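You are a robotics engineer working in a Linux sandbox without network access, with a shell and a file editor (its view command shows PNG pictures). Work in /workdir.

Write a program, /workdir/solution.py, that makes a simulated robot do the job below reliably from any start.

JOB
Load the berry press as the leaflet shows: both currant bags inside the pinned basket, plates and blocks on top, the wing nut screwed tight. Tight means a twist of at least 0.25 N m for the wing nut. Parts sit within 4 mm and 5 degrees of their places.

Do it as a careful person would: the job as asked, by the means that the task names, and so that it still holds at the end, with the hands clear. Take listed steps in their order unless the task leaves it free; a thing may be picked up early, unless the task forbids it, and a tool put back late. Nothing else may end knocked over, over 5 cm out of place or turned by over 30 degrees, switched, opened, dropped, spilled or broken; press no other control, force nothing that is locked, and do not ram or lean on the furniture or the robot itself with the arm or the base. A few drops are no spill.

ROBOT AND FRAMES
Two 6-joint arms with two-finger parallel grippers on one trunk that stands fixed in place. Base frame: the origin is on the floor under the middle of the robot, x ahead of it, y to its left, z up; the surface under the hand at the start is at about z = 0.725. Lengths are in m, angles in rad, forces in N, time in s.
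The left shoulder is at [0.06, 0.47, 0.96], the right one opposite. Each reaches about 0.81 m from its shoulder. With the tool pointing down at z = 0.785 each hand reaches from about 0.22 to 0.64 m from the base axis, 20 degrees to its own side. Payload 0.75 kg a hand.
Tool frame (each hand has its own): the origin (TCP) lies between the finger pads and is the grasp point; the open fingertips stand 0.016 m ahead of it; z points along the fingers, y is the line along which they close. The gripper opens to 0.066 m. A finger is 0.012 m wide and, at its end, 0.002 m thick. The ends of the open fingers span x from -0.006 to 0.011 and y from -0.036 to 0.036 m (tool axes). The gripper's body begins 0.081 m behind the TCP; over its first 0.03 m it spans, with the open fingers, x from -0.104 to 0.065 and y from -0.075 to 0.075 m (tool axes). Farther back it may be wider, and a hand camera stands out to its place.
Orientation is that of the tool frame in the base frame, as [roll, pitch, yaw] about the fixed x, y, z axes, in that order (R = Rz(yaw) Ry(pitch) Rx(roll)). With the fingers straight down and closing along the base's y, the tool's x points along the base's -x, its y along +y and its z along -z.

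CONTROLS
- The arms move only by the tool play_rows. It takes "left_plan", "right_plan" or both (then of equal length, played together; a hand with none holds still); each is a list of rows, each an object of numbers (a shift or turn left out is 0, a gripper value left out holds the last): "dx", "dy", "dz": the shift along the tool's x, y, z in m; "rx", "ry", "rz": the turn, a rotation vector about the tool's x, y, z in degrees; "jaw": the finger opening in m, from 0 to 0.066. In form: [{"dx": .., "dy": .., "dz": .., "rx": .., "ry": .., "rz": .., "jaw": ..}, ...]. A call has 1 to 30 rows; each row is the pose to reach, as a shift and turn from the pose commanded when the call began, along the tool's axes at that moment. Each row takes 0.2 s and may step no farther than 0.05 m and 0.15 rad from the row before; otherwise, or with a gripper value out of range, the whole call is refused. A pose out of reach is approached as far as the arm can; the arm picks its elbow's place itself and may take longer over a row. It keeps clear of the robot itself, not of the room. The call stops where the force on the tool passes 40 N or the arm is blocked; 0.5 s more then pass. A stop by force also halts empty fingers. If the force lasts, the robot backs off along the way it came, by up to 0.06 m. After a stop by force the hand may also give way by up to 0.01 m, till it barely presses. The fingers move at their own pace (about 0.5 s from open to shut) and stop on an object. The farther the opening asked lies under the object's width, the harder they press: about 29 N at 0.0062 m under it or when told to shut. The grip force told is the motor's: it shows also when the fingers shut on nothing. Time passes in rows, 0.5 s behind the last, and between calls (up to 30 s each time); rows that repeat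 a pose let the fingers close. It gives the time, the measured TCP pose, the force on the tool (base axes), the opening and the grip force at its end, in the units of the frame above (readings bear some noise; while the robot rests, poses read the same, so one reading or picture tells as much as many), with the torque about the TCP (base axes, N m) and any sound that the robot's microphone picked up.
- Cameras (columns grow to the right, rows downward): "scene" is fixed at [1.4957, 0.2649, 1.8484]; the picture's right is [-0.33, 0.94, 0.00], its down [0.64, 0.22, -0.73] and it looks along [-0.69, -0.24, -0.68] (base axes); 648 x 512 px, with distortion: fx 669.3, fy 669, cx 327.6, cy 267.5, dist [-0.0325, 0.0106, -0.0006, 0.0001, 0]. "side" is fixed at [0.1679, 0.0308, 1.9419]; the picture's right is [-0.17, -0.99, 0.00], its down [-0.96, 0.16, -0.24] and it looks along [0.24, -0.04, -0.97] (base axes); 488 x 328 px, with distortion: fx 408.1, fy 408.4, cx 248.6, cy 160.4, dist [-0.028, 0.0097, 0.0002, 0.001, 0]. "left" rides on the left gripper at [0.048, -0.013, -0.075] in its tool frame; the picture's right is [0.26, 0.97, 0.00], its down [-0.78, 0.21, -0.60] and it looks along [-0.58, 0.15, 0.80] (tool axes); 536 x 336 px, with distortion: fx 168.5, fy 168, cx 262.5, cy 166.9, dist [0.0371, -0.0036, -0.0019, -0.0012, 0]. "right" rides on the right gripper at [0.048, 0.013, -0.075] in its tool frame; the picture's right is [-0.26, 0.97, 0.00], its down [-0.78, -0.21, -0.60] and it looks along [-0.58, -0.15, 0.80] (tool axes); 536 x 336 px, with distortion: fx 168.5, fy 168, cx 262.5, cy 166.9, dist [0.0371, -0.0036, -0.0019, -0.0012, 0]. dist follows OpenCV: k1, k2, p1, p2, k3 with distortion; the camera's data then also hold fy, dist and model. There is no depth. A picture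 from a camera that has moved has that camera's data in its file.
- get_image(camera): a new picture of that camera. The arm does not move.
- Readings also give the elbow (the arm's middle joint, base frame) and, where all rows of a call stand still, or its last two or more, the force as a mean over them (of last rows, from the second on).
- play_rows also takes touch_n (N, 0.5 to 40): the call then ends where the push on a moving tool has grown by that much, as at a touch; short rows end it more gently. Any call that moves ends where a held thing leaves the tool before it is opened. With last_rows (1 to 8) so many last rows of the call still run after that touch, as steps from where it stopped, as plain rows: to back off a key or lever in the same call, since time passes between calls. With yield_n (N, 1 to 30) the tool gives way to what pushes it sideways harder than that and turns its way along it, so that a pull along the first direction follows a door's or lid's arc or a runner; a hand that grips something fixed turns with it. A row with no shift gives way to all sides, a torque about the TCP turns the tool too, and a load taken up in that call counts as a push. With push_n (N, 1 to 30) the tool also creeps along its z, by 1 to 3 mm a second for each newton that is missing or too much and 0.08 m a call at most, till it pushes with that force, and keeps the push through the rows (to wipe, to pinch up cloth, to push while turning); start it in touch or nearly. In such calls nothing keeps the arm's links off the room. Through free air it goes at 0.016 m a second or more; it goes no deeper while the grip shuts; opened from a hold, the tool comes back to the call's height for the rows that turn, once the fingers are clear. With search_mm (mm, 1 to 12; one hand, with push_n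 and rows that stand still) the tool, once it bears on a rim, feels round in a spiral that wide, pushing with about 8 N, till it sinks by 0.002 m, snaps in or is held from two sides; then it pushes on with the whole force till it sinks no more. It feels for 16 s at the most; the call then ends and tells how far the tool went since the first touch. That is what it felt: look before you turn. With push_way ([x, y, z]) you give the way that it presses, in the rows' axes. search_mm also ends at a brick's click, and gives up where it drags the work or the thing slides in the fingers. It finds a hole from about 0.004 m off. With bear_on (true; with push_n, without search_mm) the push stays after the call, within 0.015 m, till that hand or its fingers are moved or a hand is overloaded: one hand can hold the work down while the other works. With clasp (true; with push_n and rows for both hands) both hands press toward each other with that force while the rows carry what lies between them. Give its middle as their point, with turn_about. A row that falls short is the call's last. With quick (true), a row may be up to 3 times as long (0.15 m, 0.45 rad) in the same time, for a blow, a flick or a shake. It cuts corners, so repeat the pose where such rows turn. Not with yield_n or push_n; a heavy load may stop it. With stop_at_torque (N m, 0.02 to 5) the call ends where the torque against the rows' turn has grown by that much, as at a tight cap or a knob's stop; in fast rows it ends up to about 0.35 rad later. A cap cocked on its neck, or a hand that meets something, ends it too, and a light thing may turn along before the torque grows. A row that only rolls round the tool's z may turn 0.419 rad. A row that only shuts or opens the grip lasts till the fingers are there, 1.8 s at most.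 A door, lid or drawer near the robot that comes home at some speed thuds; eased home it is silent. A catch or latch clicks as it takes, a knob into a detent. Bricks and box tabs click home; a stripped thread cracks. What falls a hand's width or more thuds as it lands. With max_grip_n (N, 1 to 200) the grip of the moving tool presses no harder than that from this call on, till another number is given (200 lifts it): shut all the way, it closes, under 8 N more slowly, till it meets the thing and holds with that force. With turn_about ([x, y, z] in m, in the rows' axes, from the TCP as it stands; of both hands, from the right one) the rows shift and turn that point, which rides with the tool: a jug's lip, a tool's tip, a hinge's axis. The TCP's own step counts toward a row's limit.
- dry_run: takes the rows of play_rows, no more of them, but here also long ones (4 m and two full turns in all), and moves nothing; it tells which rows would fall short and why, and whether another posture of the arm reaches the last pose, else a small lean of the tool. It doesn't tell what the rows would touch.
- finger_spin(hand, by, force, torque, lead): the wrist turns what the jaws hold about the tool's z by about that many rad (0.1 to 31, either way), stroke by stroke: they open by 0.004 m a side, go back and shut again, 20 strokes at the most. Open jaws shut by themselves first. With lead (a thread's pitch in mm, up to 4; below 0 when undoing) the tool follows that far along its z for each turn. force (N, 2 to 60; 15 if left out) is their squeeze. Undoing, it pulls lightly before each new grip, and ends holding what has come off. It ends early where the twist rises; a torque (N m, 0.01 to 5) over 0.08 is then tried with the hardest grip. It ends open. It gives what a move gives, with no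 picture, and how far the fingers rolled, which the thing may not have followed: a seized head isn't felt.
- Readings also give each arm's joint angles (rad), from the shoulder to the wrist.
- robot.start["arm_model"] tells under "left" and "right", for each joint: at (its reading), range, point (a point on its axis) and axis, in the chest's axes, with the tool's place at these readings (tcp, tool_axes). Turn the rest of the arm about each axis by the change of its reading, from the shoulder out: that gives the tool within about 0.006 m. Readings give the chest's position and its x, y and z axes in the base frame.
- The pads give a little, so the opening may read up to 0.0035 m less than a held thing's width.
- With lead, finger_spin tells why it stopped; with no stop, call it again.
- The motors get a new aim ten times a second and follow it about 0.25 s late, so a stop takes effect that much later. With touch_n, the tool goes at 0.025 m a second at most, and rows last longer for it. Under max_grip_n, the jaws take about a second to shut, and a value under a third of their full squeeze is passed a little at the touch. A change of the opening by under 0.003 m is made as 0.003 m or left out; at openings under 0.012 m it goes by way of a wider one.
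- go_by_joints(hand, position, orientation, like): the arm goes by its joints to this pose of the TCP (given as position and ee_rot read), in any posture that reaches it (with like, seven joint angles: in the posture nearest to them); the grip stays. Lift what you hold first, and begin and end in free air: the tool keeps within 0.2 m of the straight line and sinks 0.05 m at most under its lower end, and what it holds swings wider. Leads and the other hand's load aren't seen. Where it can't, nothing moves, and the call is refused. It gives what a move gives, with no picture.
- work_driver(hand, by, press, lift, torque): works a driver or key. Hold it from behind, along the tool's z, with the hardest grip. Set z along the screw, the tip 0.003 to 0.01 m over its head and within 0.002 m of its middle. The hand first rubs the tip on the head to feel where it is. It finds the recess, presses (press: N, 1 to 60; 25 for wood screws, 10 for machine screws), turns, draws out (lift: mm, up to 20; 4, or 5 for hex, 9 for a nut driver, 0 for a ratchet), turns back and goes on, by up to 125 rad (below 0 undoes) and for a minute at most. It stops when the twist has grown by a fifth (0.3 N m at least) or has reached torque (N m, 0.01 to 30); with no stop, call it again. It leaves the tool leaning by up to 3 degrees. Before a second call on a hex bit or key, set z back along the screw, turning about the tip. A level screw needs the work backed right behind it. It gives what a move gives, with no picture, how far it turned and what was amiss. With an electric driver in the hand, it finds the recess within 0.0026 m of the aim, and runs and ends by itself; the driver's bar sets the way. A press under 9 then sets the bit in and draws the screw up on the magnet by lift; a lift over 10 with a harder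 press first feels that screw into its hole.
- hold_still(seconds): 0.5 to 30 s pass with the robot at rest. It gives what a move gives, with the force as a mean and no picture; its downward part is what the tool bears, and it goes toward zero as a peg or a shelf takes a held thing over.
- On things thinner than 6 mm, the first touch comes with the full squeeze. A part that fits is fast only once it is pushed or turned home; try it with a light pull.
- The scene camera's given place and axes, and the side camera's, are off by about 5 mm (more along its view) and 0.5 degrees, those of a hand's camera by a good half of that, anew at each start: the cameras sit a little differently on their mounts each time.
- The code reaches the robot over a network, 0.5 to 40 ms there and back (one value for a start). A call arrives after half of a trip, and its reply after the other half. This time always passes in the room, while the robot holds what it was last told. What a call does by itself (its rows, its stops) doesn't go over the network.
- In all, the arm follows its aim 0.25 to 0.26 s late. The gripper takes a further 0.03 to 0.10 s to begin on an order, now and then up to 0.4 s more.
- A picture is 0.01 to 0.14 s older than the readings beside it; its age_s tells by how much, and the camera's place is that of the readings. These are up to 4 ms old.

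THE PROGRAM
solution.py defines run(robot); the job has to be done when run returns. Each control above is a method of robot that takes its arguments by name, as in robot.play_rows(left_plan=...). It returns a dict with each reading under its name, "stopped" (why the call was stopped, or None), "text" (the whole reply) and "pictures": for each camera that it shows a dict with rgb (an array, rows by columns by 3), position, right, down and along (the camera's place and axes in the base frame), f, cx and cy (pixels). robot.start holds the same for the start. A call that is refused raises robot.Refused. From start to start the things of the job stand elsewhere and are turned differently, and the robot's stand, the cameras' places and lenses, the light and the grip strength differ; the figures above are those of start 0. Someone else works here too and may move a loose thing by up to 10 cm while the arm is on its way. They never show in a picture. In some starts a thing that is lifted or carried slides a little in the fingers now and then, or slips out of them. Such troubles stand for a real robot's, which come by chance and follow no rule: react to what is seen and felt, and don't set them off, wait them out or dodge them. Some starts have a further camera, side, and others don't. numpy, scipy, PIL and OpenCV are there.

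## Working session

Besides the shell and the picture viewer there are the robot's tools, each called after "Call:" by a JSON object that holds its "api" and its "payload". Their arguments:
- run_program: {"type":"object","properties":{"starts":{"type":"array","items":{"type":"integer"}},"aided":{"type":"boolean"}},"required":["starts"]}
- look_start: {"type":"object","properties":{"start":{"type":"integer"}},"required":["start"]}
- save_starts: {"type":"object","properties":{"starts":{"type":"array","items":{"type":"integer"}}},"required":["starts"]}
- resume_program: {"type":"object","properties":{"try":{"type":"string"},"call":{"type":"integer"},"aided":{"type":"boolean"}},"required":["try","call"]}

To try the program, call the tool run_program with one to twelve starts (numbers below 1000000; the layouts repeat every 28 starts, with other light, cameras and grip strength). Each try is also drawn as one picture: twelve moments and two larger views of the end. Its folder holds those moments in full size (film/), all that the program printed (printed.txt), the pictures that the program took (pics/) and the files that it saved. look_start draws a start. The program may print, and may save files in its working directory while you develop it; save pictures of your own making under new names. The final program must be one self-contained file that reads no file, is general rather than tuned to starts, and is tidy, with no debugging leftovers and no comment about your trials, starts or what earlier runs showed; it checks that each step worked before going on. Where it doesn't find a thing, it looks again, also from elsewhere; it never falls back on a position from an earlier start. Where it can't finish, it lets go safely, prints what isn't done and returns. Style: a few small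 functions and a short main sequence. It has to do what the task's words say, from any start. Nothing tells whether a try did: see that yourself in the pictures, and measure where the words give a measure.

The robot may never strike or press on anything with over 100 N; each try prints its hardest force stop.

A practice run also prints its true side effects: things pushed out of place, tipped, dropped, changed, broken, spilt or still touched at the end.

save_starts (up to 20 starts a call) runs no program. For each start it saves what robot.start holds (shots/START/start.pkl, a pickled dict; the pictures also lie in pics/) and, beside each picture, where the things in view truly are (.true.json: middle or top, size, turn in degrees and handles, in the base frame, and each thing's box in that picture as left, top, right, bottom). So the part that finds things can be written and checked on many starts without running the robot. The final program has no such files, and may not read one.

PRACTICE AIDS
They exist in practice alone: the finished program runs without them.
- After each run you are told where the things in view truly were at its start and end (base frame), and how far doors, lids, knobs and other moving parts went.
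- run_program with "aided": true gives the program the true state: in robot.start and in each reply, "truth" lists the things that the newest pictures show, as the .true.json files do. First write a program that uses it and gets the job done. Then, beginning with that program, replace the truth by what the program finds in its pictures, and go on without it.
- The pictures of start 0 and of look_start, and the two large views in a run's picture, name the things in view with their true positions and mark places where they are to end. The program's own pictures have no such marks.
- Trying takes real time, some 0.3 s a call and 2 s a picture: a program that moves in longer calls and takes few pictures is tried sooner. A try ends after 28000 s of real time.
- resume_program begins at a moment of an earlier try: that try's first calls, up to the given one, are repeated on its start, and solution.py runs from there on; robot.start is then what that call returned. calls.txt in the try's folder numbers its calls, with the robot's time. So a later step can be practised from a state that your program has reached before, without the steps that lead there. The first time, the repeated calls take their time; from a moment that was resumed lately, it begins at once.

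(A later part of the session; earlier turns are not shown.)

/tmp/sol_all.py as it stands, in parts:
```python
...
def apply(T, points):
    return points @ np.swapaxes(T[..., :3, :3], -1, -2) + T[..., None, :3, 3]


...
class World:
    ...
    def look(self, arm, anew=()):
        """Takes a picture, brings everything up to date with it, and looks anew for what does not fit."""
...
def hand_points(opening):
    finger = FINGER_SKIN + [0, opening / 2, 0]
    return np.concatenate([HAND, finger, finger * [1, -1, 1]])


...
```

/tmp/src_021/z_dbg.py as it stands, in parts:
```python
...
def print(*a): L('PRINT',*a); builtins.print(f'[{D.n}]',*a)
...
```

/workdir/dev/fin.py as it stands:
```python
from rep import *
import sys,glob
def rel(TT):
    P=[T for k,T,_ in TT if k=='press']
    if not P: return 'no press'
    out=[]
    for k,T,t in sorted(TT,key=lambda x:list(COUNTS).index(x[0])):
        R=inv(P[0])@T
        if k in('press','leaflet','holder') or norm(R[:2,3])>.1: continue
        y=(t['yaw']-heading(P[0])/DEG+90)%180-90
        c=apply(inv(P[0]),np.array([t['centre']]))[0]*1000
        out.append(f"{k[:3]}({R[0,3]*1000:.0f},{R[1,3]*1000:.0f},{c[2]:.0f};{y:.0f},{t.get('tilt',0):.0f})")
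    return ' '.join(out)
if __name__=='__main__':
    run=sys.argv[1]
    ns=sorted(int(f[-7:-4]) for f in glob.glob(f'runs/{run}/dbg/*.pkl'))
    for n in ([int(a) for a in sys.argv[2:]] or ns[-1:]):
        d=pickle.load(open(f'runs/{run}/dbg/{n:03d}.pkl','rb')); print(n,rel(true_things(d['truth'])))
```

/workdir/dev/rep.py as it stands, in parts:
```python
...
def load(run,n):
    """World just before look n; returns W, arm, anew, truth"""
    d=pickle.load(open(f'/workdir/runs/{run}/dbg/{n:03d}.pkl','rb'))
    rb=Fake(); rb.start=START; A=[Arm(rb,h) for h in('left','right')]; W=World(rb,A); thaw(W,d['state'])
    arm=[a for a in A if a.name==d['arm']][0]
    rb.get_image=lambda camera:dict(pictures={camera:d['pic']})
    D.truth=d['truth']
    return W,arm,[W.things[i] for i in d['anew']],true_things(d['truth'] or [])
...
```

Call:
{"api": "run_program", "payload": {"starts": [120,121,122,123,124,125,126,127,128,129,130,131], "aided": true}}

```text
start 120: the program ran to its end; ended at 1275 s after 610 calls; force stops 0; side effects: none; picture: runs/022_start120/film.png
truly, at the start (base frame, m): berry press middle [0.516, -0.039, 0.812], turned -92.0 degrees; black-banded basket half middle [0.579, 0.175, 0.775], turned -90.0 degrees; green-banded basket half middle [0.418, 0.195, 0.775], turned -87.0 degrees; currant bag middle [0.619, -0.214, 0.761], turned -144.0 degrees; pressing plate middle [0.533, -0.441, 0.742], turned 169.0 degrees; pressing block middle [0.402, -0.216, 0.737], turned 15.0 degrees; locking pin middle [0.312, 0.369, 0.733], turned 161.0 degrees; currant bag middle [0.38, -0.4, 0.761], turned -143.0 degrees; pressing plate middle [0.494, -0.308, 0.742], turned -70.0 degrees; pressing block middle [0.341, -0.138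, 0.737], turned -174.0 degrees; locking pin middle [0.635, 0.326, 0.733], turned 1.0 degrees; wing nut middle [0.662, 0.436, 0.745], turned 46.0 degrees; pin holder middle [0.44, 0.335, 0.742], turned 0.0 degrees
truly, at the end (base frame, m): berry press middle [0.373, -0.034, 0.812], turned -109.0 degrees; black-banded basket half middle [0.409, -0.047, 0.809], turned -109.0 degrees; green-banded basket half middle [0.354, -0.029, 0.809], turned 72.0 degrees; currant bag middle [0.413, -0.047, 0.795], turned -108.0 degrees; pressing plate middle [0.351, -0.026, 0.848], turned 70.0 degrees; pressing block middle [0.373, -0.056, 0.871], turned 70.0 degrees; locking pin middle [0.405, 0.035, 0.848], turned -11.0 degrees; currant bag middle [0.351, -0.027, 0.795], turned 71.0 degrees; pressing plate middle [0.411, -0.048, 0.848], turned -110.0 degrees; pressing block middle [0.386, -0.017, 0.871], turned 71.0 degrees; locking pin middle [0.358, -0.111, 0.848], turned 58.0 degrees; wing nut middle [0.382, -0.037, 0.902], turned -133.0 degrees; pin holder middle [0.44, 0.335, 0.742], turned 0.0 degrees
[78] Trying again: the green is not where it was

start 121: the program ran to its end; ended at 517 s after 240 calls; force stops 0; side effects: none; picture: runs/022_start121/film.png
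truly, at the start (base frame, m): berry press middle [0.53, -0.049, 0.812], turned -93.0 degrees; black-banded basket half middle [0.599, 0.196, 0.775], turned -72.0 degrees; green-banded basket half middle [0.428, 0.186, 0.775], turned -73.0 degrees; currant bag middle [0.621, -0.267, 0.761], turned -73.0 degrees; pressing plate middle [0.527, -0.445, 0.742], turned -94.0 degrees; pressing block middle [0.335, -0.004, 0.737], turned -86.0 degrees; locking pin middle [0.442, 0.442, 0.733], turned -49.0 degrees; currant bag middle [0.481, -0.262, 0.761], turned -56.0 degrees; pressing plate middle [0.338, -0.247, 0.742], turned 45.0 degrees; pressing block middle [0.328, -0.382, 0.737], turned -36.0 degrees; locking pin middle [0.333, 0.059, 0.733], turned -99.0 degrees; wing nut middle [0.63, 0.393, 0.745], turned -1.0 degrees; pin holder middle [0.44, 0.335, 0.742], turned 0.0 degrees
truly, at the end (base frame, m): berry press middle [0.427, -0.028, 0.812], turned -113.0 degrees; black-banded basket half middle [0.462, -0.044, 0.809], turned -113.0 degrees; green-banded basket half middle [0.428, 0.186, 0.775], turned -73.0 degrees; currant bag middle [0.465, -0.042, 0.795], turned -113.0 degrees; pressing plate middle [0.527, -0.445, 0.742], turned -94.0 degrees; pressing block middle [0.32, 0.147, 0.737], turned -180.0 degrees; locking pin middle [0.442, 0.442, 0.733], turned -49.0 degrees; currant bag middle [0.404, -0.018, 0.795], turned 63.0 degrees; pressing plate middle [0.338, -0.247, 0.742], turned 45.0 degrees; pressing block middle [0.328, -0.382, 0.737], turned -36.0 degrees; locking pin middle [0.333, 0.059, 0.733], turned -99.0 degrees; wing nut middle [0.63, 0.393, 0.745], turned -1.0 degrees; pin holder middle [0.44, 0.335, 0.742], turned 0.0 degrees
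[78] The bag sits badly and is taken again.
[81] Trying again: the fingers did not get round the bag
[84] Trying again: the fingers did not get round the bag
[85] Trying again: no way to bring the bag to its place
[86] Trying again: no way to bring the bag to its place
[87] Trying again: no way to bring the bag to its place
[88] Trying again: no way to bring the bag to its place
[89] Trying again: no way to bring the bag to its place
[90] Not done: no way to bring the bag to its place

start 122: the program ran to its end; ended at 1391 s after 611 calls; force stops 0; side effects: none; picture: runs/022_start122/film.png
truly, at the start (base frame, m): berry press middle [0.538, 0.027, 0.812], turned -171.0 degrees; black-banded basket half middle [0.336, 0.199, 0.775], turned -94.0 degrees; green-banded basket half middle [0.488, 0.223, 0.775], turned -7.0 degrees; currant bag middle [0.615, -0.177, 0.761], turned 78.0 degrees; pressing plate middle [0.633, -0.368, 0.742], turned -119.0 degrees; pressing block middle [0.349, -0.153, 0.737], turned 136.0 degrees; locking pin middle [0.572, 0.401, 0.733], turned 159.0 degrees; currant bag middle [0.508, -0.235, 0.761], turned -81.0 degrees; pressing plate middle [0.489, -0.419, 0.742], turned 69.0 degrees; pressing block middle [0.382, -0.263, 0.737], turned -1.0 degrees; locking pin middle [0.514, 0.346, 0.733], turned 10.0 degrees; wing nut middle [0.67, 0.264, 0.745], turned 7.0 degrees; pin holder middle [0.44, 0.335, 0.742], turned 0.0 degrees
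truly, at the end (base frame, m): berry press middle [0.384, 0.016, 0.812], turned -157.0 degrees; black-banded basket half middle [0.398, -0.019, 0.809], turned -157.0 degrees; green-banded basket half middle [0.375, 0.034, 0.809], turned 23.0 degrees; currant bag middle [0.401, -0.02, 0.795], turned -156.0 degrees; pressing plate middle [0.4, -0.021, 0.848], turned -157.0 degrees; pressing block middle [0.406, 0.017, 0.871], turned -157.0 degrees; locking pin middle [0.457, 0.038, 0.848], turned -30.0 degrees; currant bag middle [0.377, 0.04, 0.795], turned 19.0 degrees; pressing plate middle [0.375, 0.037, 0.848], turned 23.0 degrees; pressing block middle [0.369, -0.001, 0.871], turned -157.0 degrees; locking pin middle [0.315, -0.023, 0.848], turned 104.0 degrees; wing nut middle [0.387, 0.007, 0.902], turned -133.0 degrees; pin holder middle [0.44, 0.335, 0.742], turned 0.0 degrees
[86] Trying again: the green does not go down into its place
[214] Not sure that the bag sits well.

start 123: the program ran to its end; ended at 1382 s after 626 calls; force stops 0; side effects: none; picture: runs/022_start123/film.png
truly, at the start (base frame, m): berry press middle [0.538, -0.006, 0.812], turned -174.0 degrees; black-banded basket half middle [0.632, 0.252, 0.775], turned -87.0 degrees; green-banded basket half middle [0.375, 0.173, 0.775], turned 3.0 degrees; currant bag middle [0.597, -0.231, 0.761], turned 27.0 degrees; pressing plate middle [0.616, -0.416, 0.742], turned -131.0 degrees; pressing block middle [0.351, 0.037, 0.737], turned 57.0 degrees; locking pin middle [0.341, 0.429, 0.733], turned 9.0 degrees; currant bag middle [0.365, -0.337, 0.761], turned 1.0 degrees; pressing plate middle [0.383, -0.227, 0.742], turned -97.0 degrees; pressing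 block middle [0.481, -0.347, 0.737], turned 171.0 degrees; locking pin middle [0.532, 0.262, 0.733], turned -118.0 degrees; wing nut middle [0.35, 0.28, 0.745], turned 99.0 degrees; pin holder middle [0.44, 0.385, 0.742], turned 0.0 degrees
truly, at the end (base frame, m): berry press middle [0.399, -0.004, 0.812], turned 165.0 degrees; black-banded basket half middle [0.388, -0.04, 0.809], turned 165.0 degrees; green-banded basket half middle [0.403, 0.015, 0.809], turned -14.0 degrees; currant bag middle [0.404, 0.018, 0.795], turned -15.0 degrees; pressing plate middle [0.387, -0.044, 0.848], turned 164.0 degrees; pressing block middle [0.375, -0.009, 0.871], turned 165.0 degrees; locking pin middle [0.321, 0.007, 0.848], turned 69.0 degrees; currant bag middle [0.388, -0.044, 0.795], turned 166.0 degrees; pressing plate middle [0.405, 0.019, 0.848], turned -15.0 degrees; pressing block middle [0.416, -0.019, 0.871], turned -15.0 degrees; locking pin middle [0.47, -0.032, 0.848], turned -29.0 degrees; wing nut middle [0.396, -0.013, 0.902], turned -106.0 degrees; pin holder middle [0.44, 0.385, 0.742], turned 0.0 degrees
[221] Not sure that the block sits well.

start 124: the program ran to its end; ended at 1295 s after 612 calls; force stops 0; side effects: none; picture: runs/022_start124/film.png
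truly, at the start (base frame, m): berry press middle [0.488, -0.038, 0.812], turned -89.0 degrees; black-banded basket half middle [0.549, 0.217, 0.775], turned -92.0 degrees; green-banded basket half middle [0.438, 0.182, 0.775], turned -95.0 degrees; currant bag middle [0.584, -0.272, 0.761], turned -80.0 degrees; pressing plate middle [0.626, -0.45, 0.742], turned -94.0 degrees; pressing block middle [0.388, -0.41, 0.737], turned -46.0 degrees; locking pin middle [0.309, 0.315, 0.733], turned -84.0 degrees; currant bag middle [0.477, -0.225, 0.761], turned -31.0 degrees; pressing plate middle [0.479, -0.371, 0.742], turned 89.0 degrees; pressing block middle [0.361, -0.21, 0.737], turned -170.0 degrees; locking pin middle [0.324, 0.151, 0.733], turned -11.0 degrees; wing nut middle [0.69, 0.302, 0.745], turned -148.0 degrees; pin holder middle [0.44, 0.335, 0.742], turned 0.0 degrees
truly, at the end (base frame, m): berry press middle [0.382, -0.026, 0.812], turned -108.0 degrees; black-banded basket half middle [0.419, -0.038, 0.809], turned -107.0 degrees; green-banded basket half middle [0.363, -0.02, 0.809], turned 73.0 degrees; currant bag middle [0.362, -0.018, 0.795], turned 72.0 degrees; pressing plate middle [0.422, -0.037, 0.848], turned -107.0 degrees; pressing block middle [0.387, -0.048, 0.871], turned 74.0 degrees; locking pin middle [0.369, -0.102, 0.848], turned 41.0 degrees; currant bag middle [0.422, -0.039, 0.795], turned -108.0 degrees; pressing plate middle [0.361, -0.017, 0.848], turned 72.0 degrees; pressing block middle [0.397, -0.007, 0.871], turned 73.0 degrees; locking pin middle [0.414, 0.045, 0.848], turned -20.0 degrees; wing nut middle [0.391, -0.029, 0.902], turned 43.0 degrees; pin holder middle [0.44, 0.335, 0.742], turned 0.0 degrees
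[218] Not sure that the pin sits well.
[218] Not sure that the block sits well.

start 125: the program ran to its end; ended at 994 s after 495 calls; force stops 0; side effects: none; picture: runs/022_start125/film.png
truly, at the start (base frame, m): berry press middle [0.448, -0.031, 0.812], turned -91.0 degrees; black-banded basket half middle [0.529, 0.175, 0.775], turned -90.0 degrees; green-banded basket half middle [0.347, 0.167, 0.775], turned 31.0 degrees; currant bag middle [0.537, -0.21, 0.761], turned -79.0 degrees; pressing plate middle [0.588, -0.402, 0.742], turned 58.0 degrees; pressing block middle [0.301, -0.209, 0.737], turned -114.0 degrees; locking pin middle [0.258, 0.371, 0.733], turned -176.0 degrees; currant bag middle [0.404, -0.279, 0.761], turned -66.0 degrees; pressing plate middle [0.413, -0.515, 0.742], turned 112.0 degrees; pressing block middle [0.283, -0.367, 0.737], turned -102.0 degrees; locking pin middle [0.57, 0.307, 0.733], turned 5.0 degrees; wing nut middle [0.653, 0.312, 0.745], turned 157.0 degrees; pin holder middle [0.39, 0.335, 0.742], turned 0.0 degrees; leaflet middle [0.722, -0.022, 0.858], turned -83.0 degrees
truly, at the end (base frame, m): berry press middle [0.389, 0.008, 0.812], turned -86.0 degrees; black-banded basket half middle [0.428, 0.01, 0.809], turned -85.0 degrees; green-banded basket half middle [0.356, 0.145, 0.775], turned 19.0 degrees; currant bag middle [0.431, 0.011, 0.795], turned -86.0 degrees; pressing plate middle [0.588, -0.402, 0.742], turned 58.0 degrees; pressing block middle [0.301, -0.209, 0.737], turned -114.0 degrees; locking pin middle [0.258, 0.371, 0.733], turned -176.0 degrees; currant bag middle [0.355, 0.003, 0.795], turned 102.0 degrees; pressing plate middle [0.413, -0.515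, 0.742], turned 112.0 degrees; pressing block middle [0.283, -0.367, 0.737], turned -102.0 degrees; wing nut middle [0.653, 0.312, 0.745], turned 157.0 degrees; pin holder middle [0.39, 0.335, 0.742], turned 0.0 degrees
[51] The bag sits badly and is taken again.
[94] Trying again: the green does not go down into its place
[107] Trying again: the green does not go down into its place
[120] Trying again: the green does not go down into its place
[134] Trying again: the green does not go down into its place
[147] Trying again: the green does not go down into its place
[160] Trying again: the green does not go down into its place
[173] Trying again: the green does not go down into its place
[188] Not done: the green does not go down into its place

start 126: the program ran to its end; ended at 2404 s after 1129 calls; force stops 0; side effects: none; picture: runs/022_start126/film.png
truly, at the start (base frame, m): berry press middle [0.562, 0.017, 0.812], turned -90.0 degrees; black-banded basket half middle [0.586, 0.233, 0.775], turned 159.0 degrees; green-banded basket half middle [0.38, 0.243, 0.775], turned 47.0 degrees; currant bag middle [0.573, -0.212, 0.761], turned -72.0 degrees; pressing plate middle [0.411, -0.372, 0.742], turned -73.0 degrees; pressing block middle [0.371, -0.042, 0.737], turned -76.0 degrees; locking pin middle [0.608, 0.419, 0.733], turned 64.0 degrees; currant bag middle [0.716, -0.399, 0.761], turned 48.0 degrees; pressing plate middle [0.578, -0.395, 0.742], turned -60.0 degrees; pressing block middle [0.467, -0.199, 0.737], turned 147.0 degrees; locking pin middle [0.595, 0.369, 0.733], turned 85.0 degrees; wing nut middle [0.37, 0.427, 0.745], turned 64.0 degrees; pin holder middle [0.49, 0.385, 0.742], turned 0.0 degrees
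truly, at the end (base frame, m): berry press middle [0.39, -0.008, 0.812], turned -71.0 degrees; black-banded basket half middle [0.586, 0.233, 0.775], turned 159.0 degrees; green-banded basket half middle [0.38, 0.243, 0.775], turned 47.0 degrees; currant bag middle [0.529, 0.056, 0.761], turned -60.0 degrees; pressing plate middle [0.411, -0.372, 0.742], turned -73.0 degrees; pressing block middle [0.375, -0.182, 0.737], turned -81.0 degrees; locking pin middle [0.608, 0.419, 0.733], turned 64.0 degrees; currant bag middle [0.557, -0.099, 0.761], turned -101.0 degrees; pressing plate middle [0.578, -0.395, 0.742], turned -60.0 degrees; pressing block middle [0.467, -0.199, 0.737], turned 147.0 degrees; locking pin middle [0.595, 0.369, 0.733], turned 85.0 degrees; wing nut middle [0.37, 0.427, 0.745], turned 64.0 degrees; pin holder middle [0.49, 0.385, 0.742], turned 0.0 degrees
[74] Trying again: the bag does not go down into its place
[86] Trying again: the bag does not go down into its place
[92] Trying again: the fingers did not get round the bag
[92] Trying again: the left arm was stopped: it fell short
[102] Trying again: the bag does not go down into its place
[115] Trying again: the bag does not go down into its place
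[134] Trying again: the bag does not go down into its place
[147] Trying again: the bag does not go down into its place
[160] Trying again: the bag does not go down into its place
[175] Trying again: the bag does not go down into its place
[188] Trying again: the bag does not go down into its place
[202] Trying again: the bag does not go down into its place
[280] Trying again: the bag does not go down into its place
[294] Trying again: the bag does not go down into its place
[307] Trying again: the bag does not go down into its place
[335] Trying again: the bag does not go down into its place
[437] Not done: the step 'install' does not come to an end

start 127: the program ran to its end; ended at 1353 s after 616 calls; force stops 0; side effects: none; picture: runs/022_start127/film.png
truly, at the start (base frame, m): berry press middle [0.58, -0.087, 0.812], turned 10.0 degrees; black-banded basket half middle [0.683, 0.161, 0.775], turned -5.0 degrees; green-banded basket half middle [0.476, 0.146, 0.775], turned 60.0 degrees; currant bag middle [0.593, -0.318, 0.761], turned -121.0 degrees; pressing plate middle [0.447, -0.489, 0.742], turned -57.0 degrees; pressing block middle [0.414, -0.308, 0.737], turned -14.0 degrees; locking pin middle [0.588, 0.387, 0.733], turned -111.0 degrees; currant bag middle [0.5, -0.293, 0.761], turned -96.0 degrees; pressing plate middle [0.726, -0.448, 0.742], turned -80.0 degrees; pressing block middle [0.638, -0.502, 0.737], turned 145.0 degrees; locking pin middle [0.434, 0.28, 0.733], turned 49.0 degrees; wing nut middle [0.682, 0.289, 0.745], turned -90.0 degrees; pin holder middle [0.54, 0.285, 0.742], turned 0.0 degrees
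truly, at the end (base frame, m): berry press middle [0.446, -0.086, 0.812], turned -3.0 degrees; black-banded basket half middle [0.449, -0.048, 0.809], turned -3.0 degrees; green-banded basket half middle [0.445, -0.105, 0.809], turned 177.0 degrees; currant bag middle [0.447, -0.109, 0.795], turned 178.0 degrees; pressing plate middle [0.445, -0.108, 0.848], turned 177.0 degrees; pressing block middle [0.427, -0.077, 0.871], turned 175.0 degrees; locking pin middle [0.37, -0.073, 0.848], turned 77.0 degrees; currant bag middle [0.45, -0.044, 0.795], turned -6.0 degrees; pressing plate middle [0.451, -0.044, 0.848], turned -4.0 degrees; pressing block middle [0.47, -0.076, 0.871], turned 175.0 degrees; locking pin middle [0.524, -0.08, 0.848], turned 19.0 degrees; wing nut middle [0.447, -0.077, 0.902], turned -109.0 degrees; pin holder middle [0.547, 0.289, 0.742], turned -1.0 degrees
[48] The bag sits badly and is taken again.
[94] Trying again: the fingers did not get round the pin

start 128: the program ran to its end; ended at 852 s after 346 calls; force stops 0; side effects: none; picture: runs/022_start128/film.png
truly, at the start (base frame, m): berry press middle [0.564, 0.034, 0.812], turned -92.0 degrees; black-banded basket half middle [0.624, 0.284, 0.775], turned -103.0 degrees; green-banded basket half middle [0.42, 0.309, 0.775], turned 150.0 degrees; currant bag middle [0.599, -0.182, 0.761], turned 71.0 degrees; pressing plate middle [0.612, -0.312, 0.742], turned 7.0 degrees; pressing block middle [0.403, 0.058, 0.737], turned 161.0 degrees; locking pin middle [0.412, 0.183, 0.733], turned 3.0 degrees; currant bag middle [0.434, -0.151, 0.761], turned 76.0 degrees; pressing plate middle [0.457, -0.326, 0.742], turned -111.0 degrees; pressing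 block middle [0.333, -0.244, 0.737], turned -114.0 degrees; locking pin middle [0.687, 0.328, 0.733], turned 7.0 degrees; wing nut middle [0.544, 0.505, 0.745], turned -106.0 degrees; pin holder middle [0.44, 0.435, 0.742], turned 0.0 degrees
truly, at the end (base frame, m): berry press middle [0.378, 0.014, 0.812], turned -71.0 degrees; black-banded basket half middle [0.654, 0.236, 0.775], turned -105.0 degrees; green-banded basket half middle [0.42, 0.309, 0.775], turned 150.0 degrees; currant bag middle [0.417, 0.029, 0.795], turned -70.0 degrees; pressing plate middle [0.612, -0.312, 0.742], turned 7.0 degrees; pressing block middle [0.346, 0.179, 0.737], turned -60.0 degrees; locking pin middle [0.412, 0.183, 0.733], turned 3.0 degrees; currant bag middle [0.357, 0.008, 0.795], turned 108.0 degrees; pressing plate middle [0.457, -0.326, 0.742], turned -111.0 degrees; pressing block middle [0.333, -0.244, 0.737], turned -114.0 degrees; locking pin middle [0.687, 0.328, 0.733], turned 7.0 degrees; wing nut middle [0.544, 0.505, 0.745], turned -106.0 degrees; pin holder middle [0.44, 0.435, 0.742], turned 0.0 degrees
[88] Trying again: the black is not where it was
[150] Not done: not found: pin

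start 129: the program ran to its end; ended at 427 s after 211 calls; force stops 0; side effects: none; picture: runs/022_start129/film.png
truly, at the start (base frame, m): berry press middle [0.4, -0.1, 0.812], turned -90.0 degrees; black-banded basket half middle [0.426, 0.116, 0.775], turned -135.0 degrees; green-banded basket half middle [0.509, 0.375, 0.775], turned -89.0 degrees; currant bag middle [0.272, -0.329, 0.761], turned 39.0 degrees; pressing plate middle [0.563, -0.438, 0.742], turned -141.0 degrees; pressing block middle [0.225, -0.109, 0.737], turned -35.0 degrees; locking pin middle [0.252, 0.264, 0.733], turned -38.0 degrees; currant bag middle [0.453, -0.3, 0.761], turned -167.0 degrees; pressing plate middle [0.371, -0.474, 0.742], turned -150.0 degrees; pressing block middle [0.235, -0.488, 0.737], turned 43.0 degrees; locking pin middle [0.4, 0.368, 0.733], turned 168.0 degrees; wing nut middle [0.652, 0.211, 0.745], turned 96.0 degrees; pin holder middle [0.34, 0.285, 0.742], turned 0.0 degrees; leaflet middle [0.686, -0.103, 0.858], turned -92.0 degrees
truly, at the end (base frame, m): berry press middle [0.363, -0.041, 0.812], turned -90.0 degrees; black-banded basket half middle [0.402, -0.041, 0.809], turned -90.0 degrees; green-banded basket half middle [0.509, 0.375, 0.775], turned -89.0 degrees; currant bag middle [0.405, -0.04, 0.795], turned -90.0 degrees; pressing plate middle [0.563, -0.438, 0.742], turned -141.0 degrees; pressing block middle [0.229, -0.175, 0.737], turned -45.0 degrees; locking pin middle [0.252, 0.264, 0.733], turned -38.0 degrees; currant bag middle [0.336, -0.038, 0.795], turned 86.0 degrees; pressing plate middle [0.371, -0.474, 0.742], turned -150.0 degrees; pressing block middle [0.235, -0.488, 0.737],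 turned 43.0 degrees; locking pin middle [0.4, 0.368, 0.733], turned 168.0 degrees; wing nut middle [0.652, 0.211, 0.745], turned 96.0 degrees; pin holder middle [0.34, 0.285, 0.742], turned 0.0 degrees
[73] The bag sits badly and is taken again.
[74] Trying again: no way to bring the bag to its place
[75] Trying again: no way to bring the bag to its place
[76] Trying again: no way to bring the bag to its place
[77] Trying again: no way to bring the bag to its place
[78] Trying again: no way to bring the bag to its place
[79] Trying again: no way to bring the bag to its place
[80] Trying again: no way to bring the bag to its place
[81] Not done: no way to bring the bag to its place

start 130: the program ran to its end; ended at 1441 s after 671 calls; force stops 0; side effects: none; picture: runs/022_start130/film.png
truly, at the start (base frame, m): berry press middle [0.488, -0.091, 0.812], turned -101.0 degrees; black-banded basket half middle [0.556, 0.358, 0.775], turned 102.0 degrees; green-banded basket half middle [0.422, 0.138, 0.775], turned 8.0 degrees; currant bag middle [0.516, -0.3, 0.761], turned 7.0 degrees; pressing plate middle [0.745, -0.404, 0.742], turned 143.0 degrees; pressing block middle [0.297, -0.239, 0.737], turned 18.0 degrees; locking pin middle [0.58, 0.141, 0.733], turned 37.0 degrees; currant bag middle [0.301, -0.072, 0.761], turned -95.0 degrees; pressing plate middle [0.587, -0.422, 0.742], turned 117.0 degrees; pressing block middle [0.373, -0.4, 0.737], turned -124.0 degrees; locking pin middle [0.332, 0.292, 0.733], turned -19.0 degrees; wing nut middle [0.265, 0.175, 0.745], turned -45.0 degrees; pin holder middle [0.391, 0.285, 0.742], turned 1.0 degrees
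truly, at the end (base frame, m): berry press middle [0.372, -0.015, 0.812], turned -108.0 degrees; black-banded basket half middle [0.408, -0.026, 0.809], turned -109.0 degrees; green-banded basket half middle [0.353, -0.009, 0.809], turned 72.0 degrees; currant bag middle [0.41, -0.027, 0.795], turned -108.0 degrees; pressing plate middle [0.352, -0.007, 0.848], turned 72.0 degrees; pressing block middle [0.386, 0.003, 0.871], turned 72.0 degrees; locking pin middle [0.405, 0.056, 0.848], turned 8.0 degrees; currant bag middle [0.351, -0.007, 0.795], turned 71.0 degrees; pressing plate middle [0.412, -0.028, 0.848], turned -109.0 degrees; pressing block middle [0.373, -0.037, 0.871], turned 72.0 degrees; locking pin middle [0.356, -0.091, 0.848], turned 56.0 degrees; wing nut middle [0.381, -0.018, 0.902], turned 43.0 degrees; pin holder middle [0.392, 0.284, 0.742], turned 0.0 degrees
[39] Trying again: the bag is not where it was

start 131: the program ran to its end; ended at 1699 s after 744 calls; force stops 0; side effects: none; picture: runs/022_start131/film.png
truly, at the start (base frame, m): berry press middle [0.558, 0.007, 0.812], turned -84.0 degrees; black-banded basket half middle [0.547, 0.259, 0.775], turned -90.0 degrees; green-banded basket half middle [0.38, 0.299, 0.775], turned -1.0 degrees; currant bag middle [0.485, -0.196, 0.761], turned -151.0 degrees; pressing plate middle [0.635, -0.39, 0.742], turned 40.0 degrees; pressing block middle [0.354, 0.048, 0.737], turned -160.0 degrees; locking pin middle [0.679, 0.354, 0.733], turned -90.0 degrees; currant bag middle [0.306, -0.05, 0.761], turned 161.0 degrees; pressing plate middle [0.37, -0.352, 0.742], turned 121.0 degrees; pressing block middle [0.336, -0.177, 0.737], turned -33.0 degrees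; locking pin middle [0.432, 0.2, 0.733], turned -64.0 degrees; wing nut middle [0.697, 0.482, 0.745], turned -82.0 degrees; pin holder middle [0.44, 0.385, 0.742], turned 0.0 degrees
truly, at the end (base frame, m): berry press middle [0.408, -0.026, 0.812], turned -100.0 degrees; black-banded basket half middle [0.446, -0.033, 0.809], turned -100.0 degrees; green-banded basket half middle [0.389, -0.022, 0.809], turned 79.0 degrees; currant bag middle [0.448, -0.033, 0.795], turned -101.0 degrees; pressing plate middle [0.386, -0.021, 0.848], turned 79.0 degrees; pressing block middle [0.415, -0.048, 0.871], turned 80.0 degrees; locking pin middle [0.404, -0.103, 0.848], turned 62.0 degrees; currant bag middle [0.385, -0.02, 0.795], turned 78.0 degrees; pressing plate middle [0.45, -0.034, 0.848], turned -100.0 degrees; pressing block middle [0.42, -0.007, 0.871], turned -102.0 degrees; locking pin middle [0.432, 0.048, 0.848], turned 4.0 degrees; wing nut middle [0.417, -0.028, 0.902], turned -134.0 degrees; pin holder middle [0.44, 0.385, 0.742], turned 0.0 degrees
[82] Trying again: the fingers did not get round the bag
[85] Trying again: the fingers did not get round the bag
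[102] Trying again: the right arm was stopped: it fell short
```

```bash
cd /workdir; ./lg 022_start121 46 79 | cut -c1-150; echo; ./lg 022_start129 44 74 | cut -c1-150
```

```text
 46 r [396 -43 123] w42.7 *bag:.49 hand (-0.5 0.4 0.2 -0.1 -1.0 0.1) goal (-3.3 0.6 25.7 -0.2 0.1 0.4)
 47 r [398 -44 109] w42.7 *bag:.49 hand (-0.5 0.4 0.2 -0.1 -1.0 0.1) goal (-1.7 0.4 11.3 -0.2 0.2 0.3)
 48 r [399 -43 97] w42.7 *bag:.53 hand (-0.5 0.4 0.2 -0.1 -1.0 0.1) goal (-0.7 1.3 -0.6 0.1 0.2 0.2)
>> let_go c119 
 49 r [400 -43 148] w55.7
>> review c122 
 50 r [420 -62 248] w65.8
 51 r [426 -39 250] w65.8
 seat bag 1 ok est(-0.6 -2.4 32.5 0.4 0.9 179.8) true(-0.5 -2.1 34.5 0.0 0.0 179.0) tilt 0
>> install c126 
 52 r [ 598 -267 206] w65.8
>> take c128 bag right cost 2.4 seat (0, 0) contact [24. 28.38 55. ] toolz [-0.49, 0.1, -0.87] spare 0.016 rough False
 53 r [ 626 -293 116] w58.8
 54 r [ 628 -294 84] w58.8
 55 r [ 625 -292 85] w40.8 *bag:.52 hand (-1.9 -1.0 -2.1 0.0 -0.8 -0.3)
>> lower c137 
 56 r [463 -71 186] w40.8 *bag:.40 hand (-1.9 -1.0 -2.1 0.0 -0.7 -0.3) goal (11.7 -5.7 89.0 -0.3 0.2 -0.3)
 57 r [452 -67 123] w40.8 *bag:.43 hand (-1.9 -1.0 -2.1 0.0 -0.7 -0.3) goal (1.4 -1.9 25.6 -0.3 0.1 -0.2)
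 58 r [453 -66 110] w40.8 *bag:.42 hand (-1.9 -1.0 -2.1 0.0 -0.7 -0.3) goal (2.0 -1.3 12.1 -0.2 0.0 -0.3)
 59 r [452 -64 98] w40.8 *bag:.41 hand (-1.9 -1.0 -2.1 0.0 -0.7 -0.3) goal (1.3 2.0 1.1 0.4 -0.3 0.1)
 60 r [452 -64 98] w40.8 *bag:.42 hand (-1.9 -1.0 -2.1 0.0 -0.7 -0.3) goal (1.3 1.9 0.9 0.3 -0.3 0.2)
>> let_go c147 
 61 r [453 -63 151] w48.7
>> review c150 
 62 r [419 -62 251] w65.8
 63 r [426 -39 253] w65.8
 seat bag 1 ok est(-0.8 -3.1 32.7 -0.3 0.2 179.7) true(0.1 -3.5 34.5 0.0 0.0 177.0) tilt 0
 seat bag 0 ok est(-2.6 1.1 33.3 0.1 1.3 -0.8) true(-1.6 0.4 34.5 0.0 0.0 -0.0) tilt 0
>> install c155 
 64 l [589 251 251] w66.0
>> take c158 black left cost 1.3 seat (0, 0) contact [-3.87 52.61 86. ] toolz [0.43, 0.25, -0.87] spare 0.016 rough False
 65 l [606 240 142] w24.2
 66 l [608 240 114] w24.2
 67 l [604 240 117] w8.4 *bla:.53 hand (-4.1 1.2 -2.2 -2.2 0.1 3.1)
>> lower c166 
 68 l [499 -16 231] w8.4 *bla:.47 hand (-4.1 1.2 -2.2 -2.2 0.1 3.1) goal (4.0 -0.5 103.5 0.3 0.1 0.1)
 69 l [496 -13 203] w8.4 *bla:.44 hand (-4.1 1.2 -2.2 -2.2 0.1 3.1) goal (-0.4 3.1 75.5 0.8 0.6 -0.3)
 70 l [495 -15 206] w8.4 *bla:.45 hand (-4.0 1.2 -2.3 -2.2 0.1 3.1) goal (-0.7 0.3 78.7 0.1 0.4 0.2)
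 71 l [495 -15 191] w8.4 *bla:.43 hand (-4.0 1.2 -2.3 -2.2 0.1 3.1) goal (-0.8 -0.0 62.9 -0.1 0.1 -0.2)
 72 l [495 -15 165] w8.4 *bla:.45 hand (-4.0 1.2 -2.3 -2.2 0.1 3.1) goal (-1.1 0.9 36.9 0.3 0.3 -0.2)
 73 l [496 -16 140] w8.4 *bla:.46 hand (-4.0 1.2 -2.3 -2.2 0.1 3.1) goal (0.5 0.5 12.5 0.3 0.2 -0.3)
 74 l [498 -16 129] w8.4 *bla:.44 hand (-4.0 1.2 -2.3 -2.2 0.1 3.1) goal (2.3 -0.7 1.3 -0.3 -0.1 -0.1)
 75 l [496 -15 129] w8.4 *bla:.45 hand (-4.0 1.2 -2.3 -2.2 0.1 3.1) goal (1.3 -0.4 1.1 -0.3 -0.3 0.1)
>> let_go c182 
 76 l [494 -15 182] w30.5
>> review c185 
 77 l [410 -5 248] w66.0
 78 l [418 -1 247] w66.0
 seat bag 1 BAD est(-0.6 -4.3 33.1 -0.3 -0.1 178.5) true(0.1 -3.5 34.5 0.0 0.0 177.0) tilt 0
PRINT The bag sits badly and is taken again.
 seat bag 0 ok est(-2.9 0.1 33.1 0.1 1.3 -0.0) true(-2.2 0.4 34.5 0.0 0.0 -1.0) tilt 0
 seat black 0 ok est(-0.2 1.1 34.0 0.4 0.1 -0.4) true(0.9 2.9 34.5 0.0 0.0 -1.0) tilt 0
>> install c190 
 79 r [388 -17 240] w65.8
>> take c193 bag right cost 7.9 seat None contact [ 0. 31. 52.] toolz [0.0, -0.41, -0.91] spare 0.008 rough True

 44 r [343 -67 147] w50.7
>> review c107 
 45 r [379 -48 250] w65.6
 46 r [379 -33 251] w65.6
 seat bag 1 ok est(0.2 -0.5 32.3 -0.7 1.8 179.9) true(-1.0 -1.0 34.5 0.0 0.0 180.0) tilt 0
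>> install c111 
 47 r [ 284 -333 209] w65.6
>> take c113 bag right cost 2.7 seat (0, 0) contact [18. 29.53 55. ] toolz [-0.42, 0.07, -0.91] spare 0.016 rough False
 48 r [ 293 -316 115] w58.7
 49 r [ 296 -315 83] w58.7
 50 r [ 295 -314 91] w42.3 *bag:.60 hand (0.5 -1.5 0.8 0.5 -0.5 -0.4)
>> lower c121 
 51 r [414 -69 186] w42.3 *bag:.54 hand (0.5 -1.5 0.8 0.5 -0.5 -0.4) goal (12.6 -1.0 88.4 -0.0 0.2 0.1)
 52 r [403 -68 124] w42.3 *bag:.58 hand (0.5 -1.5 0.8 0.5 -0.5 -0.4) goal (2.0 -0.5 26.1 -0.2 0.1 -0.0)
 53 r [402 -68 109] w42.3 *bag:.57 hand (0.5 -1.5 0.8 0.5 -0.5 -0.4) goal (0.6 -0.9 11.5 -0.1 0.1 0.1)
 54 r [401 -68 97] w42.3 *bag:.62 hand (0.5 -1.5 0.8 0.5 -0.5 -0.4) goal (0.2 -0.0 -0.3 0.2 0.0 0.2)
>> let_go c130 
 55 r [400 -69 147] w59.3
>> review c133 
 56 r [379 -48 249] w66.0
 57 r [380 -33 250] w66.0
 seat bag 1 ok est(-0.3 -2.7 32.9 -0.4 0.8 179.3) true(-0.8 -5.1 34.5 0.0 0.0 176.0) tilt 0
 seat bag 0 ok est(0.5 1.1 33.1 -0.8 0.1 -0.1) true(0.0 1.0 34.5 0.0 0.0 0.0) tilt 0
>> install c137 
 58 l [440 111 261] w65.6
>> take c140 black left cost 0.3 seat (0, 0) contact [ 0. 61. 86.] toolz [0.34, -0.0, -0.94] spare 0.016 rough False
 59 l [453 98 145] w24.1
 60 l [452 98 114] w24.1
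 61 l [452 101 115] w8.3 *bla:.50 hand (0.4 0.7 -0.0 -0.1 0.2 0.5)
>> lower c148 
 62 l [433 -29 234] w8.3 *bla:.44 hand (0.4 0.7 -0.0 -0.1 0.2 0.5) goal (0.7 2.2 105.3 -0.4 -0.1 -0.2)
 63 l [433 -31 205] w8.3 *bla:.44 hand (0.4 0.7 -0.0 -0.1 0.2 0.5) goal (-0.1 1.4 76.5 0.4 0.2 -0.0)
 64 l [433 -30 207] w8.3 *bla:.43 hand (0.4 0.7 -0.0 -0.1 0.2 0.5) goal (-0.9 2.6 78.7 0.6 0.4 0.1)
 65 l [433 -32 208] w8.3 *bla:.41 hand (0.4 0.7 -0.0 -0.1 0.2 0.5) goal (0.6 -0.3 79.1 0.1 0.0 0.1)
 66 l [433 -31 189] w8.3 *bla:.44 hand (0.4 0.7 -0.0 -0.1 0.2 0.5) goal (-0.6 1.2 60.4 0.5 0.3 0.1)
 67 l [432 -31 167] w8.3 *bla:.44 hand (0.4 0.7 -0.0 -0.1 0.2 0.5) goal (-1.2 1.8 38.9 0.5 0.3 -0.1)
 68 l [435 -32 143] w8.3 *bla:.43 hand (0.4 0.7 -0.0 -0.1 0.2 0.5) goal (1.8 0.5 14.7 0.2 0.0 0.3)
 69 l [434 -32 129] w8.3 *bla:.44 hand (0.4 0.7 -0.0 -0.1 0.2 0.5) goal (0.9 -0.6 0.5 -0.2 0.1 0.2)
 70 l [433 -32 129] w8.3 *bla:.41 hand (0.4 0.7 -0.0 -0.1 0.2 0.5) goal (0.6 -0.7 0.5 -0.3 0.0 0.3)
>> let_go c166 
 71 l [430 -33 179] w30.3
>> review c169 
 72 l [385 -8 244] w66.0
 73 l [354 -8 246] w66.0
 seat bag 1 BAD est(-0.4 -4.1 34.1 -0.9 0.5 178.3) true(-0.8 -5.1 34.5 0.0 0.0 176.0) tilt 0
PRINT The bag sits badly and is taken again.
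 seat bag 0 ok est(0.3 0.6 33.2 -0.6 -0.3 0.2) true(-1.0 1.0 34.5 0.0 0.0 0.0) tilt 0
 seat black 0 ok est(-0.0 1.5 34.1 0.2 -0.4 -0.3) true(0.0 2.5 34.5 0.0 0.0 0.0) tilt 0
>> install c175 
 74 r [349 -37 241] w66.0
PRINT Trying again: no way to bring the bag to its place
>> recover c178 
>> let_go c178 
>> install c180 
```

```bash
cd /workdir; cat > dev/t_x.py <<'E'
from rep import *
from fin import rel
for run,ns in (('022_start129',range(51,58)),('022_start121',range(56,64)),('022_start125',range(44,52))):
  for n in ns:
    W,arm,anew,TT=load(run,n); W.look(arm)
    s=''
    if arm.load and any(k[0]=='bag' for k in W.placed):
        other=[t for k,t in W.placed.items() if k[0]=='bag'][0]
        tree=cKDTree(apply(other.T,other.mesh.skin)); s=[round(tree.query(apply(arm.true,hand_points(arm.width+o)))[0].min()*1e3,1) for o in (0,.008,.017)], round(tree.query(apply(arm.load.T,arm.load.mesh.skin))[0].min()*1e3,1)
    print(n,rel(TT),s)
E
./py dev/t_x.py;  ./lg 022_start125 40 95 | cut -c1-150 | grep -vE "^>> (rev|inst|let|low)" | head -60
```

```text
51 bag(1,14,158;0,1) bag(-1,-1,70;0,0) ([np.float64(76.2), np.float64(74.7), np.float64(73.1)], np.float64(39.6))
52 bag(0,3,97;0,1) bag(-1,-1,70;0,0) ([np.float64(21.1), np.float64(17.8), np.float64(14.4)], np.float64(21.4))
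53 bag(1,2,83;0,1) bag(-1,-1,70;0,0) ([np.float64(13.4), np.float64(9.6), np.float64(5.6)], np.float64(20.1))
54 bag(0,1,72;0,1) bag(-1,-1,70;0,0) ([np.float64(6.9), np.float64(3.3), np.float64(1.2)], np.float64(20.2))
55 bag(0,1,70;0,0) bag(-1,-5,70;-4,0) 
56 bag(0,1,70;0,0) bag(-1,-5,70;-4,0) 
57 bag(0,1,70;0,0) bag(-1,-5,70;-4,0) 
56 bag(1,14,158;-1,2) bag(-0,-2,71;-1,0) ([np.float64(74.5), np.float64(73.0), np.float64(71.5)], np.float64(42.4))
57 bag(1,3,95;-1,2) bag(-0,-2,71;-1,0) ([np.float64(18.4), np.float64(14.8), np.float64(11.2)], np.float64(21.9))
58 bag(0,2,82;-1,2) bag(-0,-2,71;-1,0) ([np.float64(11.3), np.float64(8.0), np.float64(4.6)], np.float64(22.5))
59 bag(-2,0,71;0,0) bag(-0,-2,71;-1,0) ([np.float64(5.6), np.float64(2.1), np.float64(0.7)], np.float64(21.1))
60 bag(-2,0,71;0,0) bag(-0,-2,71;-1,0) ([np.float64(5.6), np.float64(2.2), np.float64(0.9)], np.float64(21.1))
61 bag(-2,0,71;0,0) bag(0,-3,71;-3,0) 
62 bag(-2,0,71;0,0) bag(0,-3,71;-3,0) 
63 bag(-2,0,71;0,0) bag(0,-3,71;-3,0) 
44 bag(1,-1,83;0,1) bag(-1,1,70;1,0) ([np.float64(10.2), np.float64(6.5), np.float64(2.0)], np.float64(15.5))
45 bag(1,4,75;-1,2) bag(-1,1,70;1,0) ([np.float64(8.2), np.float64(4.7), np.float64(2.3)], np.float64(19.6))
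46 bag(2,3,74;0,1) bag(1,1,70;0,0) ([np.float64(7.9), np.float64(4.3), np.float64(2.1)], np.float64(19.3))
47 bag(2,3,74;-1,1) bag(1,1,70;0,0) ([np.float64(7.9), np.float64(4.5), np.float64(2.1)], np.float64(19.4))
48 bag(2,4,74;0,1) bag(1,1,70;0,0) ([np.float64(7.9), np.float64(4.6), np.float64(1.5)], np.float64(20.0))
49 bag(2,4,70;0,0) bag(1,-4,70;-5,0) 
50 bag(2,4,70;0,0) bag(1,-4,70;-5,0) 
51 bag(2,4,70;0,0) bag(1,-4,70;-5,0) 
 40 r [441 -16 185] w42.6 *bag:.58 hand (0.8 -1.7 -0.4 0.3 -0.8 -0.3) goal (12.4 -0.2 88.5 -0.3 0.4 -0.0)
 41 r [431 -16 121] w42.6 *bag:.62 hand (0.8 -1.7 -0.4 0.3 -0.8 -0.3) goal (2.4 -1.0 24.8 -0.4 0.4 0.3)
 42 r [429 -17 108] w42.6 *bag:.64 hand (0.8 -1.7 -0.4 0.3 -0.8 -0.3) goal (-0.3 -1.9 11.6 -0.3 0.3 0.3)
 43 r [427 -17 105] w42.6 *bag:.65 hand (0.8 -1.7 -0.4 0.3 -0.8 -0.3) goal (-2.1 -2.2 8.5 -0.5 0.4 -0.1)
 44 r [427 -16 107] w42.6 *bag:.65 hand (0.8 -1.7 -0.4 0.3 -0.8 -0.3) goal (-1.3 -0.7 11.2 -0.3 0.2 0.1)
 45 r [431 -17 99] w42.4 *bag:.64 hand (0.8 -1.7 -0.4 0.3 -0.8 -0.3) goal (3.6 -0.3 3.3 0.7 -0.3 -0.7)
 46 r [431 -17 99] w42.4 *bag:.65 hand (0.8 -1.7 -0.4 0.3 -0.8 -0.3) goal (2.6 -0.8 2.9 0.4 -0.1 -0.2)
 47 r [431 -17 99] w42.4 *bag:.65 hand (0.8 -1.7 -0.4 0.3 -0.8 -0.3) goal (2.7 -1.1 2.7 0.2 -0.1 -0.5)
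 48 r [431 -17 98] w42.4 *bag:.66 hand (0.8 -1.7 -0.4 0.3 -0.8 -0.3) goal (3.0 -0.8 2.0 0.1 -0.2 -0.3)
 49 r [429 -15 152] w59.5
 50 r [380 -19 247] w66.0
 51 r [386 2 254] w66.0
 seat bag 1 ok est(-0.2 -1.0 33.6 0.9 1.4 -179.5) true(0.9 -4.1 34.5 0.0 0.0 175.0) tilt 0
 seat bag 0 BAD est(1.6 4.8 34.7 0.2 0.7 -0.6) true(2.1 4.0 34.5 0.0 0.0 0.0) tilt 0
PRINT The bag sits badly and is taken again.
 52 l [413 19 241] w65.8
>> take c125 bag left cost 3.0 seat (0, 0) contact [-24. 28.38 55. ] toolz [0.41, 0.09, -0.91] spare 0.016 rough False
 53 l [428 35 152] w58.8
 54 l [427 34 120] w58.8
 55 l [427 36 125] w41.8 *bag:.32 hand (1.3 0.7 -0.3 -0.1 0.4 -0.1)
 56 l [436 38 187] w41.8 *bag:.34 hand (1.3 0.7 -0.3 -0.1 0.4 -0.1) goal (13.5 2.3 86.8 0.3 0.3 0.3)
 57 l [424 36 126] w41.8 *bag:.29 hand (1.3 0.7 -0.3 -0.1 0.4 -0.1) goal (1.9 0.8 26.0 0.5 0.1 0.0)
 58 l [422 36 111] w41.8 *bag:.27 hand (1.3 0.7 -0.3 -0.1 0.4 -0.1) goal (-0.6 0.5 11.2 -0.0 0.1 -0.3)
 59 l [422 37 112] w41.8 *bag:.27 hand (1.3 0.7 -0.3 -0.1 0.4 -0.1) goal (-0.8 1.4 11.5 0.3 0.5 -0.1)
 60 l [424 37 111] w41.8 *bag:.25 hand (1.3 0.7 -0.3 -0.1 0.4 -0.1) goal (1.8 1.7 11.0 0.3 -0.2 -0.1)
 61 l [423 36 102] w41.8 *bag:.24 hand (1.3 0.7 -0.3 -0.1 0.4 -0.1) goal (1.8 -0.4 1.8 -0.2 -0.4 -0.0)
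 62 l [424 35 150] w49.9
 63 l [388 17 253] w65.8
 64 l [404 40 249] w65.8
 seat bag 1 ok est(-0.0 1.0 36.4 0.9 2.8 -179.5) true(0.3 -5.0 34.5 0.0 0.0 176.0) tilt 0
 seat bag 0 ok est(0.4 1.6 34.3 0.7 -0.8 0.5) true(-0.1 1.1 34.5 0.0 0.0 0.0) tilt 0
 65 l [505 176 256] w65.8
>> take c155 black left cost 0.1 seat (0, 0) contact [ 0. 61. 86.] toolz [0.26, -0.0, -0.97] spare 0.016 rough False
 66 l [559 182 147] w24.1
 67 l [557 183 114] w24.1
 68 l [557 184 126] w8.4 *bla:.11 hand (-4.3 -4.2 2.9 1.2 -2.2 0.4)
 69 l [460 22 234] w8.3 *bla:.21 hand (-10.6 -3.0 1.6 0.9 -6.1 -1.0) goal (2.3 8.9 102.5 4.5 1.4 1.0)
 70 l [457 21 239] w8.3 *bla:.20 hand (-10.6 -3.0 1.6 0.9 -6.1 -1.0) goal (2.0 2.0 105.8 0.6 0.2 0.1)
 71 l [455 20 221] w8.1 *bla:.31 hand (-16.1 -3.7 2.5 1.9 -9.0 -2.0) goal (0.5 4.9 85.4 2.6 -0.8 1.2)
 72 l [455 20 213] w7.8 *bla:.34 hand (-27.5 -4.8 1.4 2.3 -14.7 0.0) goal (-0.0 13.1 74.3 6.1 -0.7 -1.8)
 73 l [455 21 218] w7.6 *bla:.36 hand (-36.3 -6.7 0.7 2.9 -18.6 2.4) goal (-0.2 10.2 76.7 4.5 -1.1 -2.1)
 74 l [456 23 220] w7.6 *bla:.39 hand (-43.3 -8.7 -0.3 3.2 -21.3 4.9) goal (0.7 8.5 77.8 3.0 -1.1 -2.5)
 75 l [458 24 221] w7.5 *bla:.49 hand (-46.5 -11.2 0.9 3.9 -21.9 6.8) goal (2.7 3.9 77.1 0.9 -1.5 -1.5)
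 76 l [457 24 203] w7.5 *bla:.48 hand (-47.6 -11.6 1.8 3.9 -22.1 7.5) goal (0.2 1.3 58.5 0.3 -0.4 -0.6)
 77 l [458 25 182] w7.5 *bla:.46 hand (-47.6 -11.6 1.8 3.9 -22.1 7.5) goal (0.6 1.6 38.1 0.1 -0.2 -0.1)
 78 l [460 24 159] w7.5 *bla:.44 hand (-47.6 -11.6 1.8 3.9 -22.1 7.5) goal (2.8 0.7 15.4 0.0 -0.1 -0.1)
 79 l [461 23 146] w7.3 *bla:.49 hand (-49.2 -11.0 0.8 3.2 -22.6 8.3) goal (2.7 0.9 2.5 0.0 0.2 -0.8)
 80 l [458 25 146] w7.3 *bla:.47 hand (-49.2 -11.0 0.8 3.2 -22.6 8.3) goal (0.8 1.1 2.3 -0.3 -0.3 0.0)
 81 l [456 23 197] w29.4
 82 l [387 17 247] w66.0
 83 l [405 40 249] w66.0
 seat bag 1 ok est(-1.1 -0.4 36.7 -1.8 -5.2 178.5) true(0.3 -5.0 34.5 0.0 0.0 176.0) tilt 0
 seat bag 0 ok est(0.8 1.0 33.7 0.3 -1.0 0.3) true(-0.1 1.1 34.5 0.0 0.0 0.0) tilt 0
 seat black 0 ok est(-0.8 0.2 34.6 0.2 -0.2 -0.2) true(-0.3 1.6 34.5 0.0 0.0 0.0) tilt 0
 84 l [578 290 208] w66.0
 85 l [352 173 266] w66.0
>> take c201 green left cost 0.0 seat (1, 0) contact [ 0. 61. 86.] toolz [0.0, 0.0, -1.0] spare 0.016 rough False
 86 l [322 194 147] w23.8
 87 l [324 192 118] w23.8
 88 l [323 195 127] w8.3 *gre:.45 hand (-0.2 0.8 0.2 -0.2 -0.1 -0.8)
```

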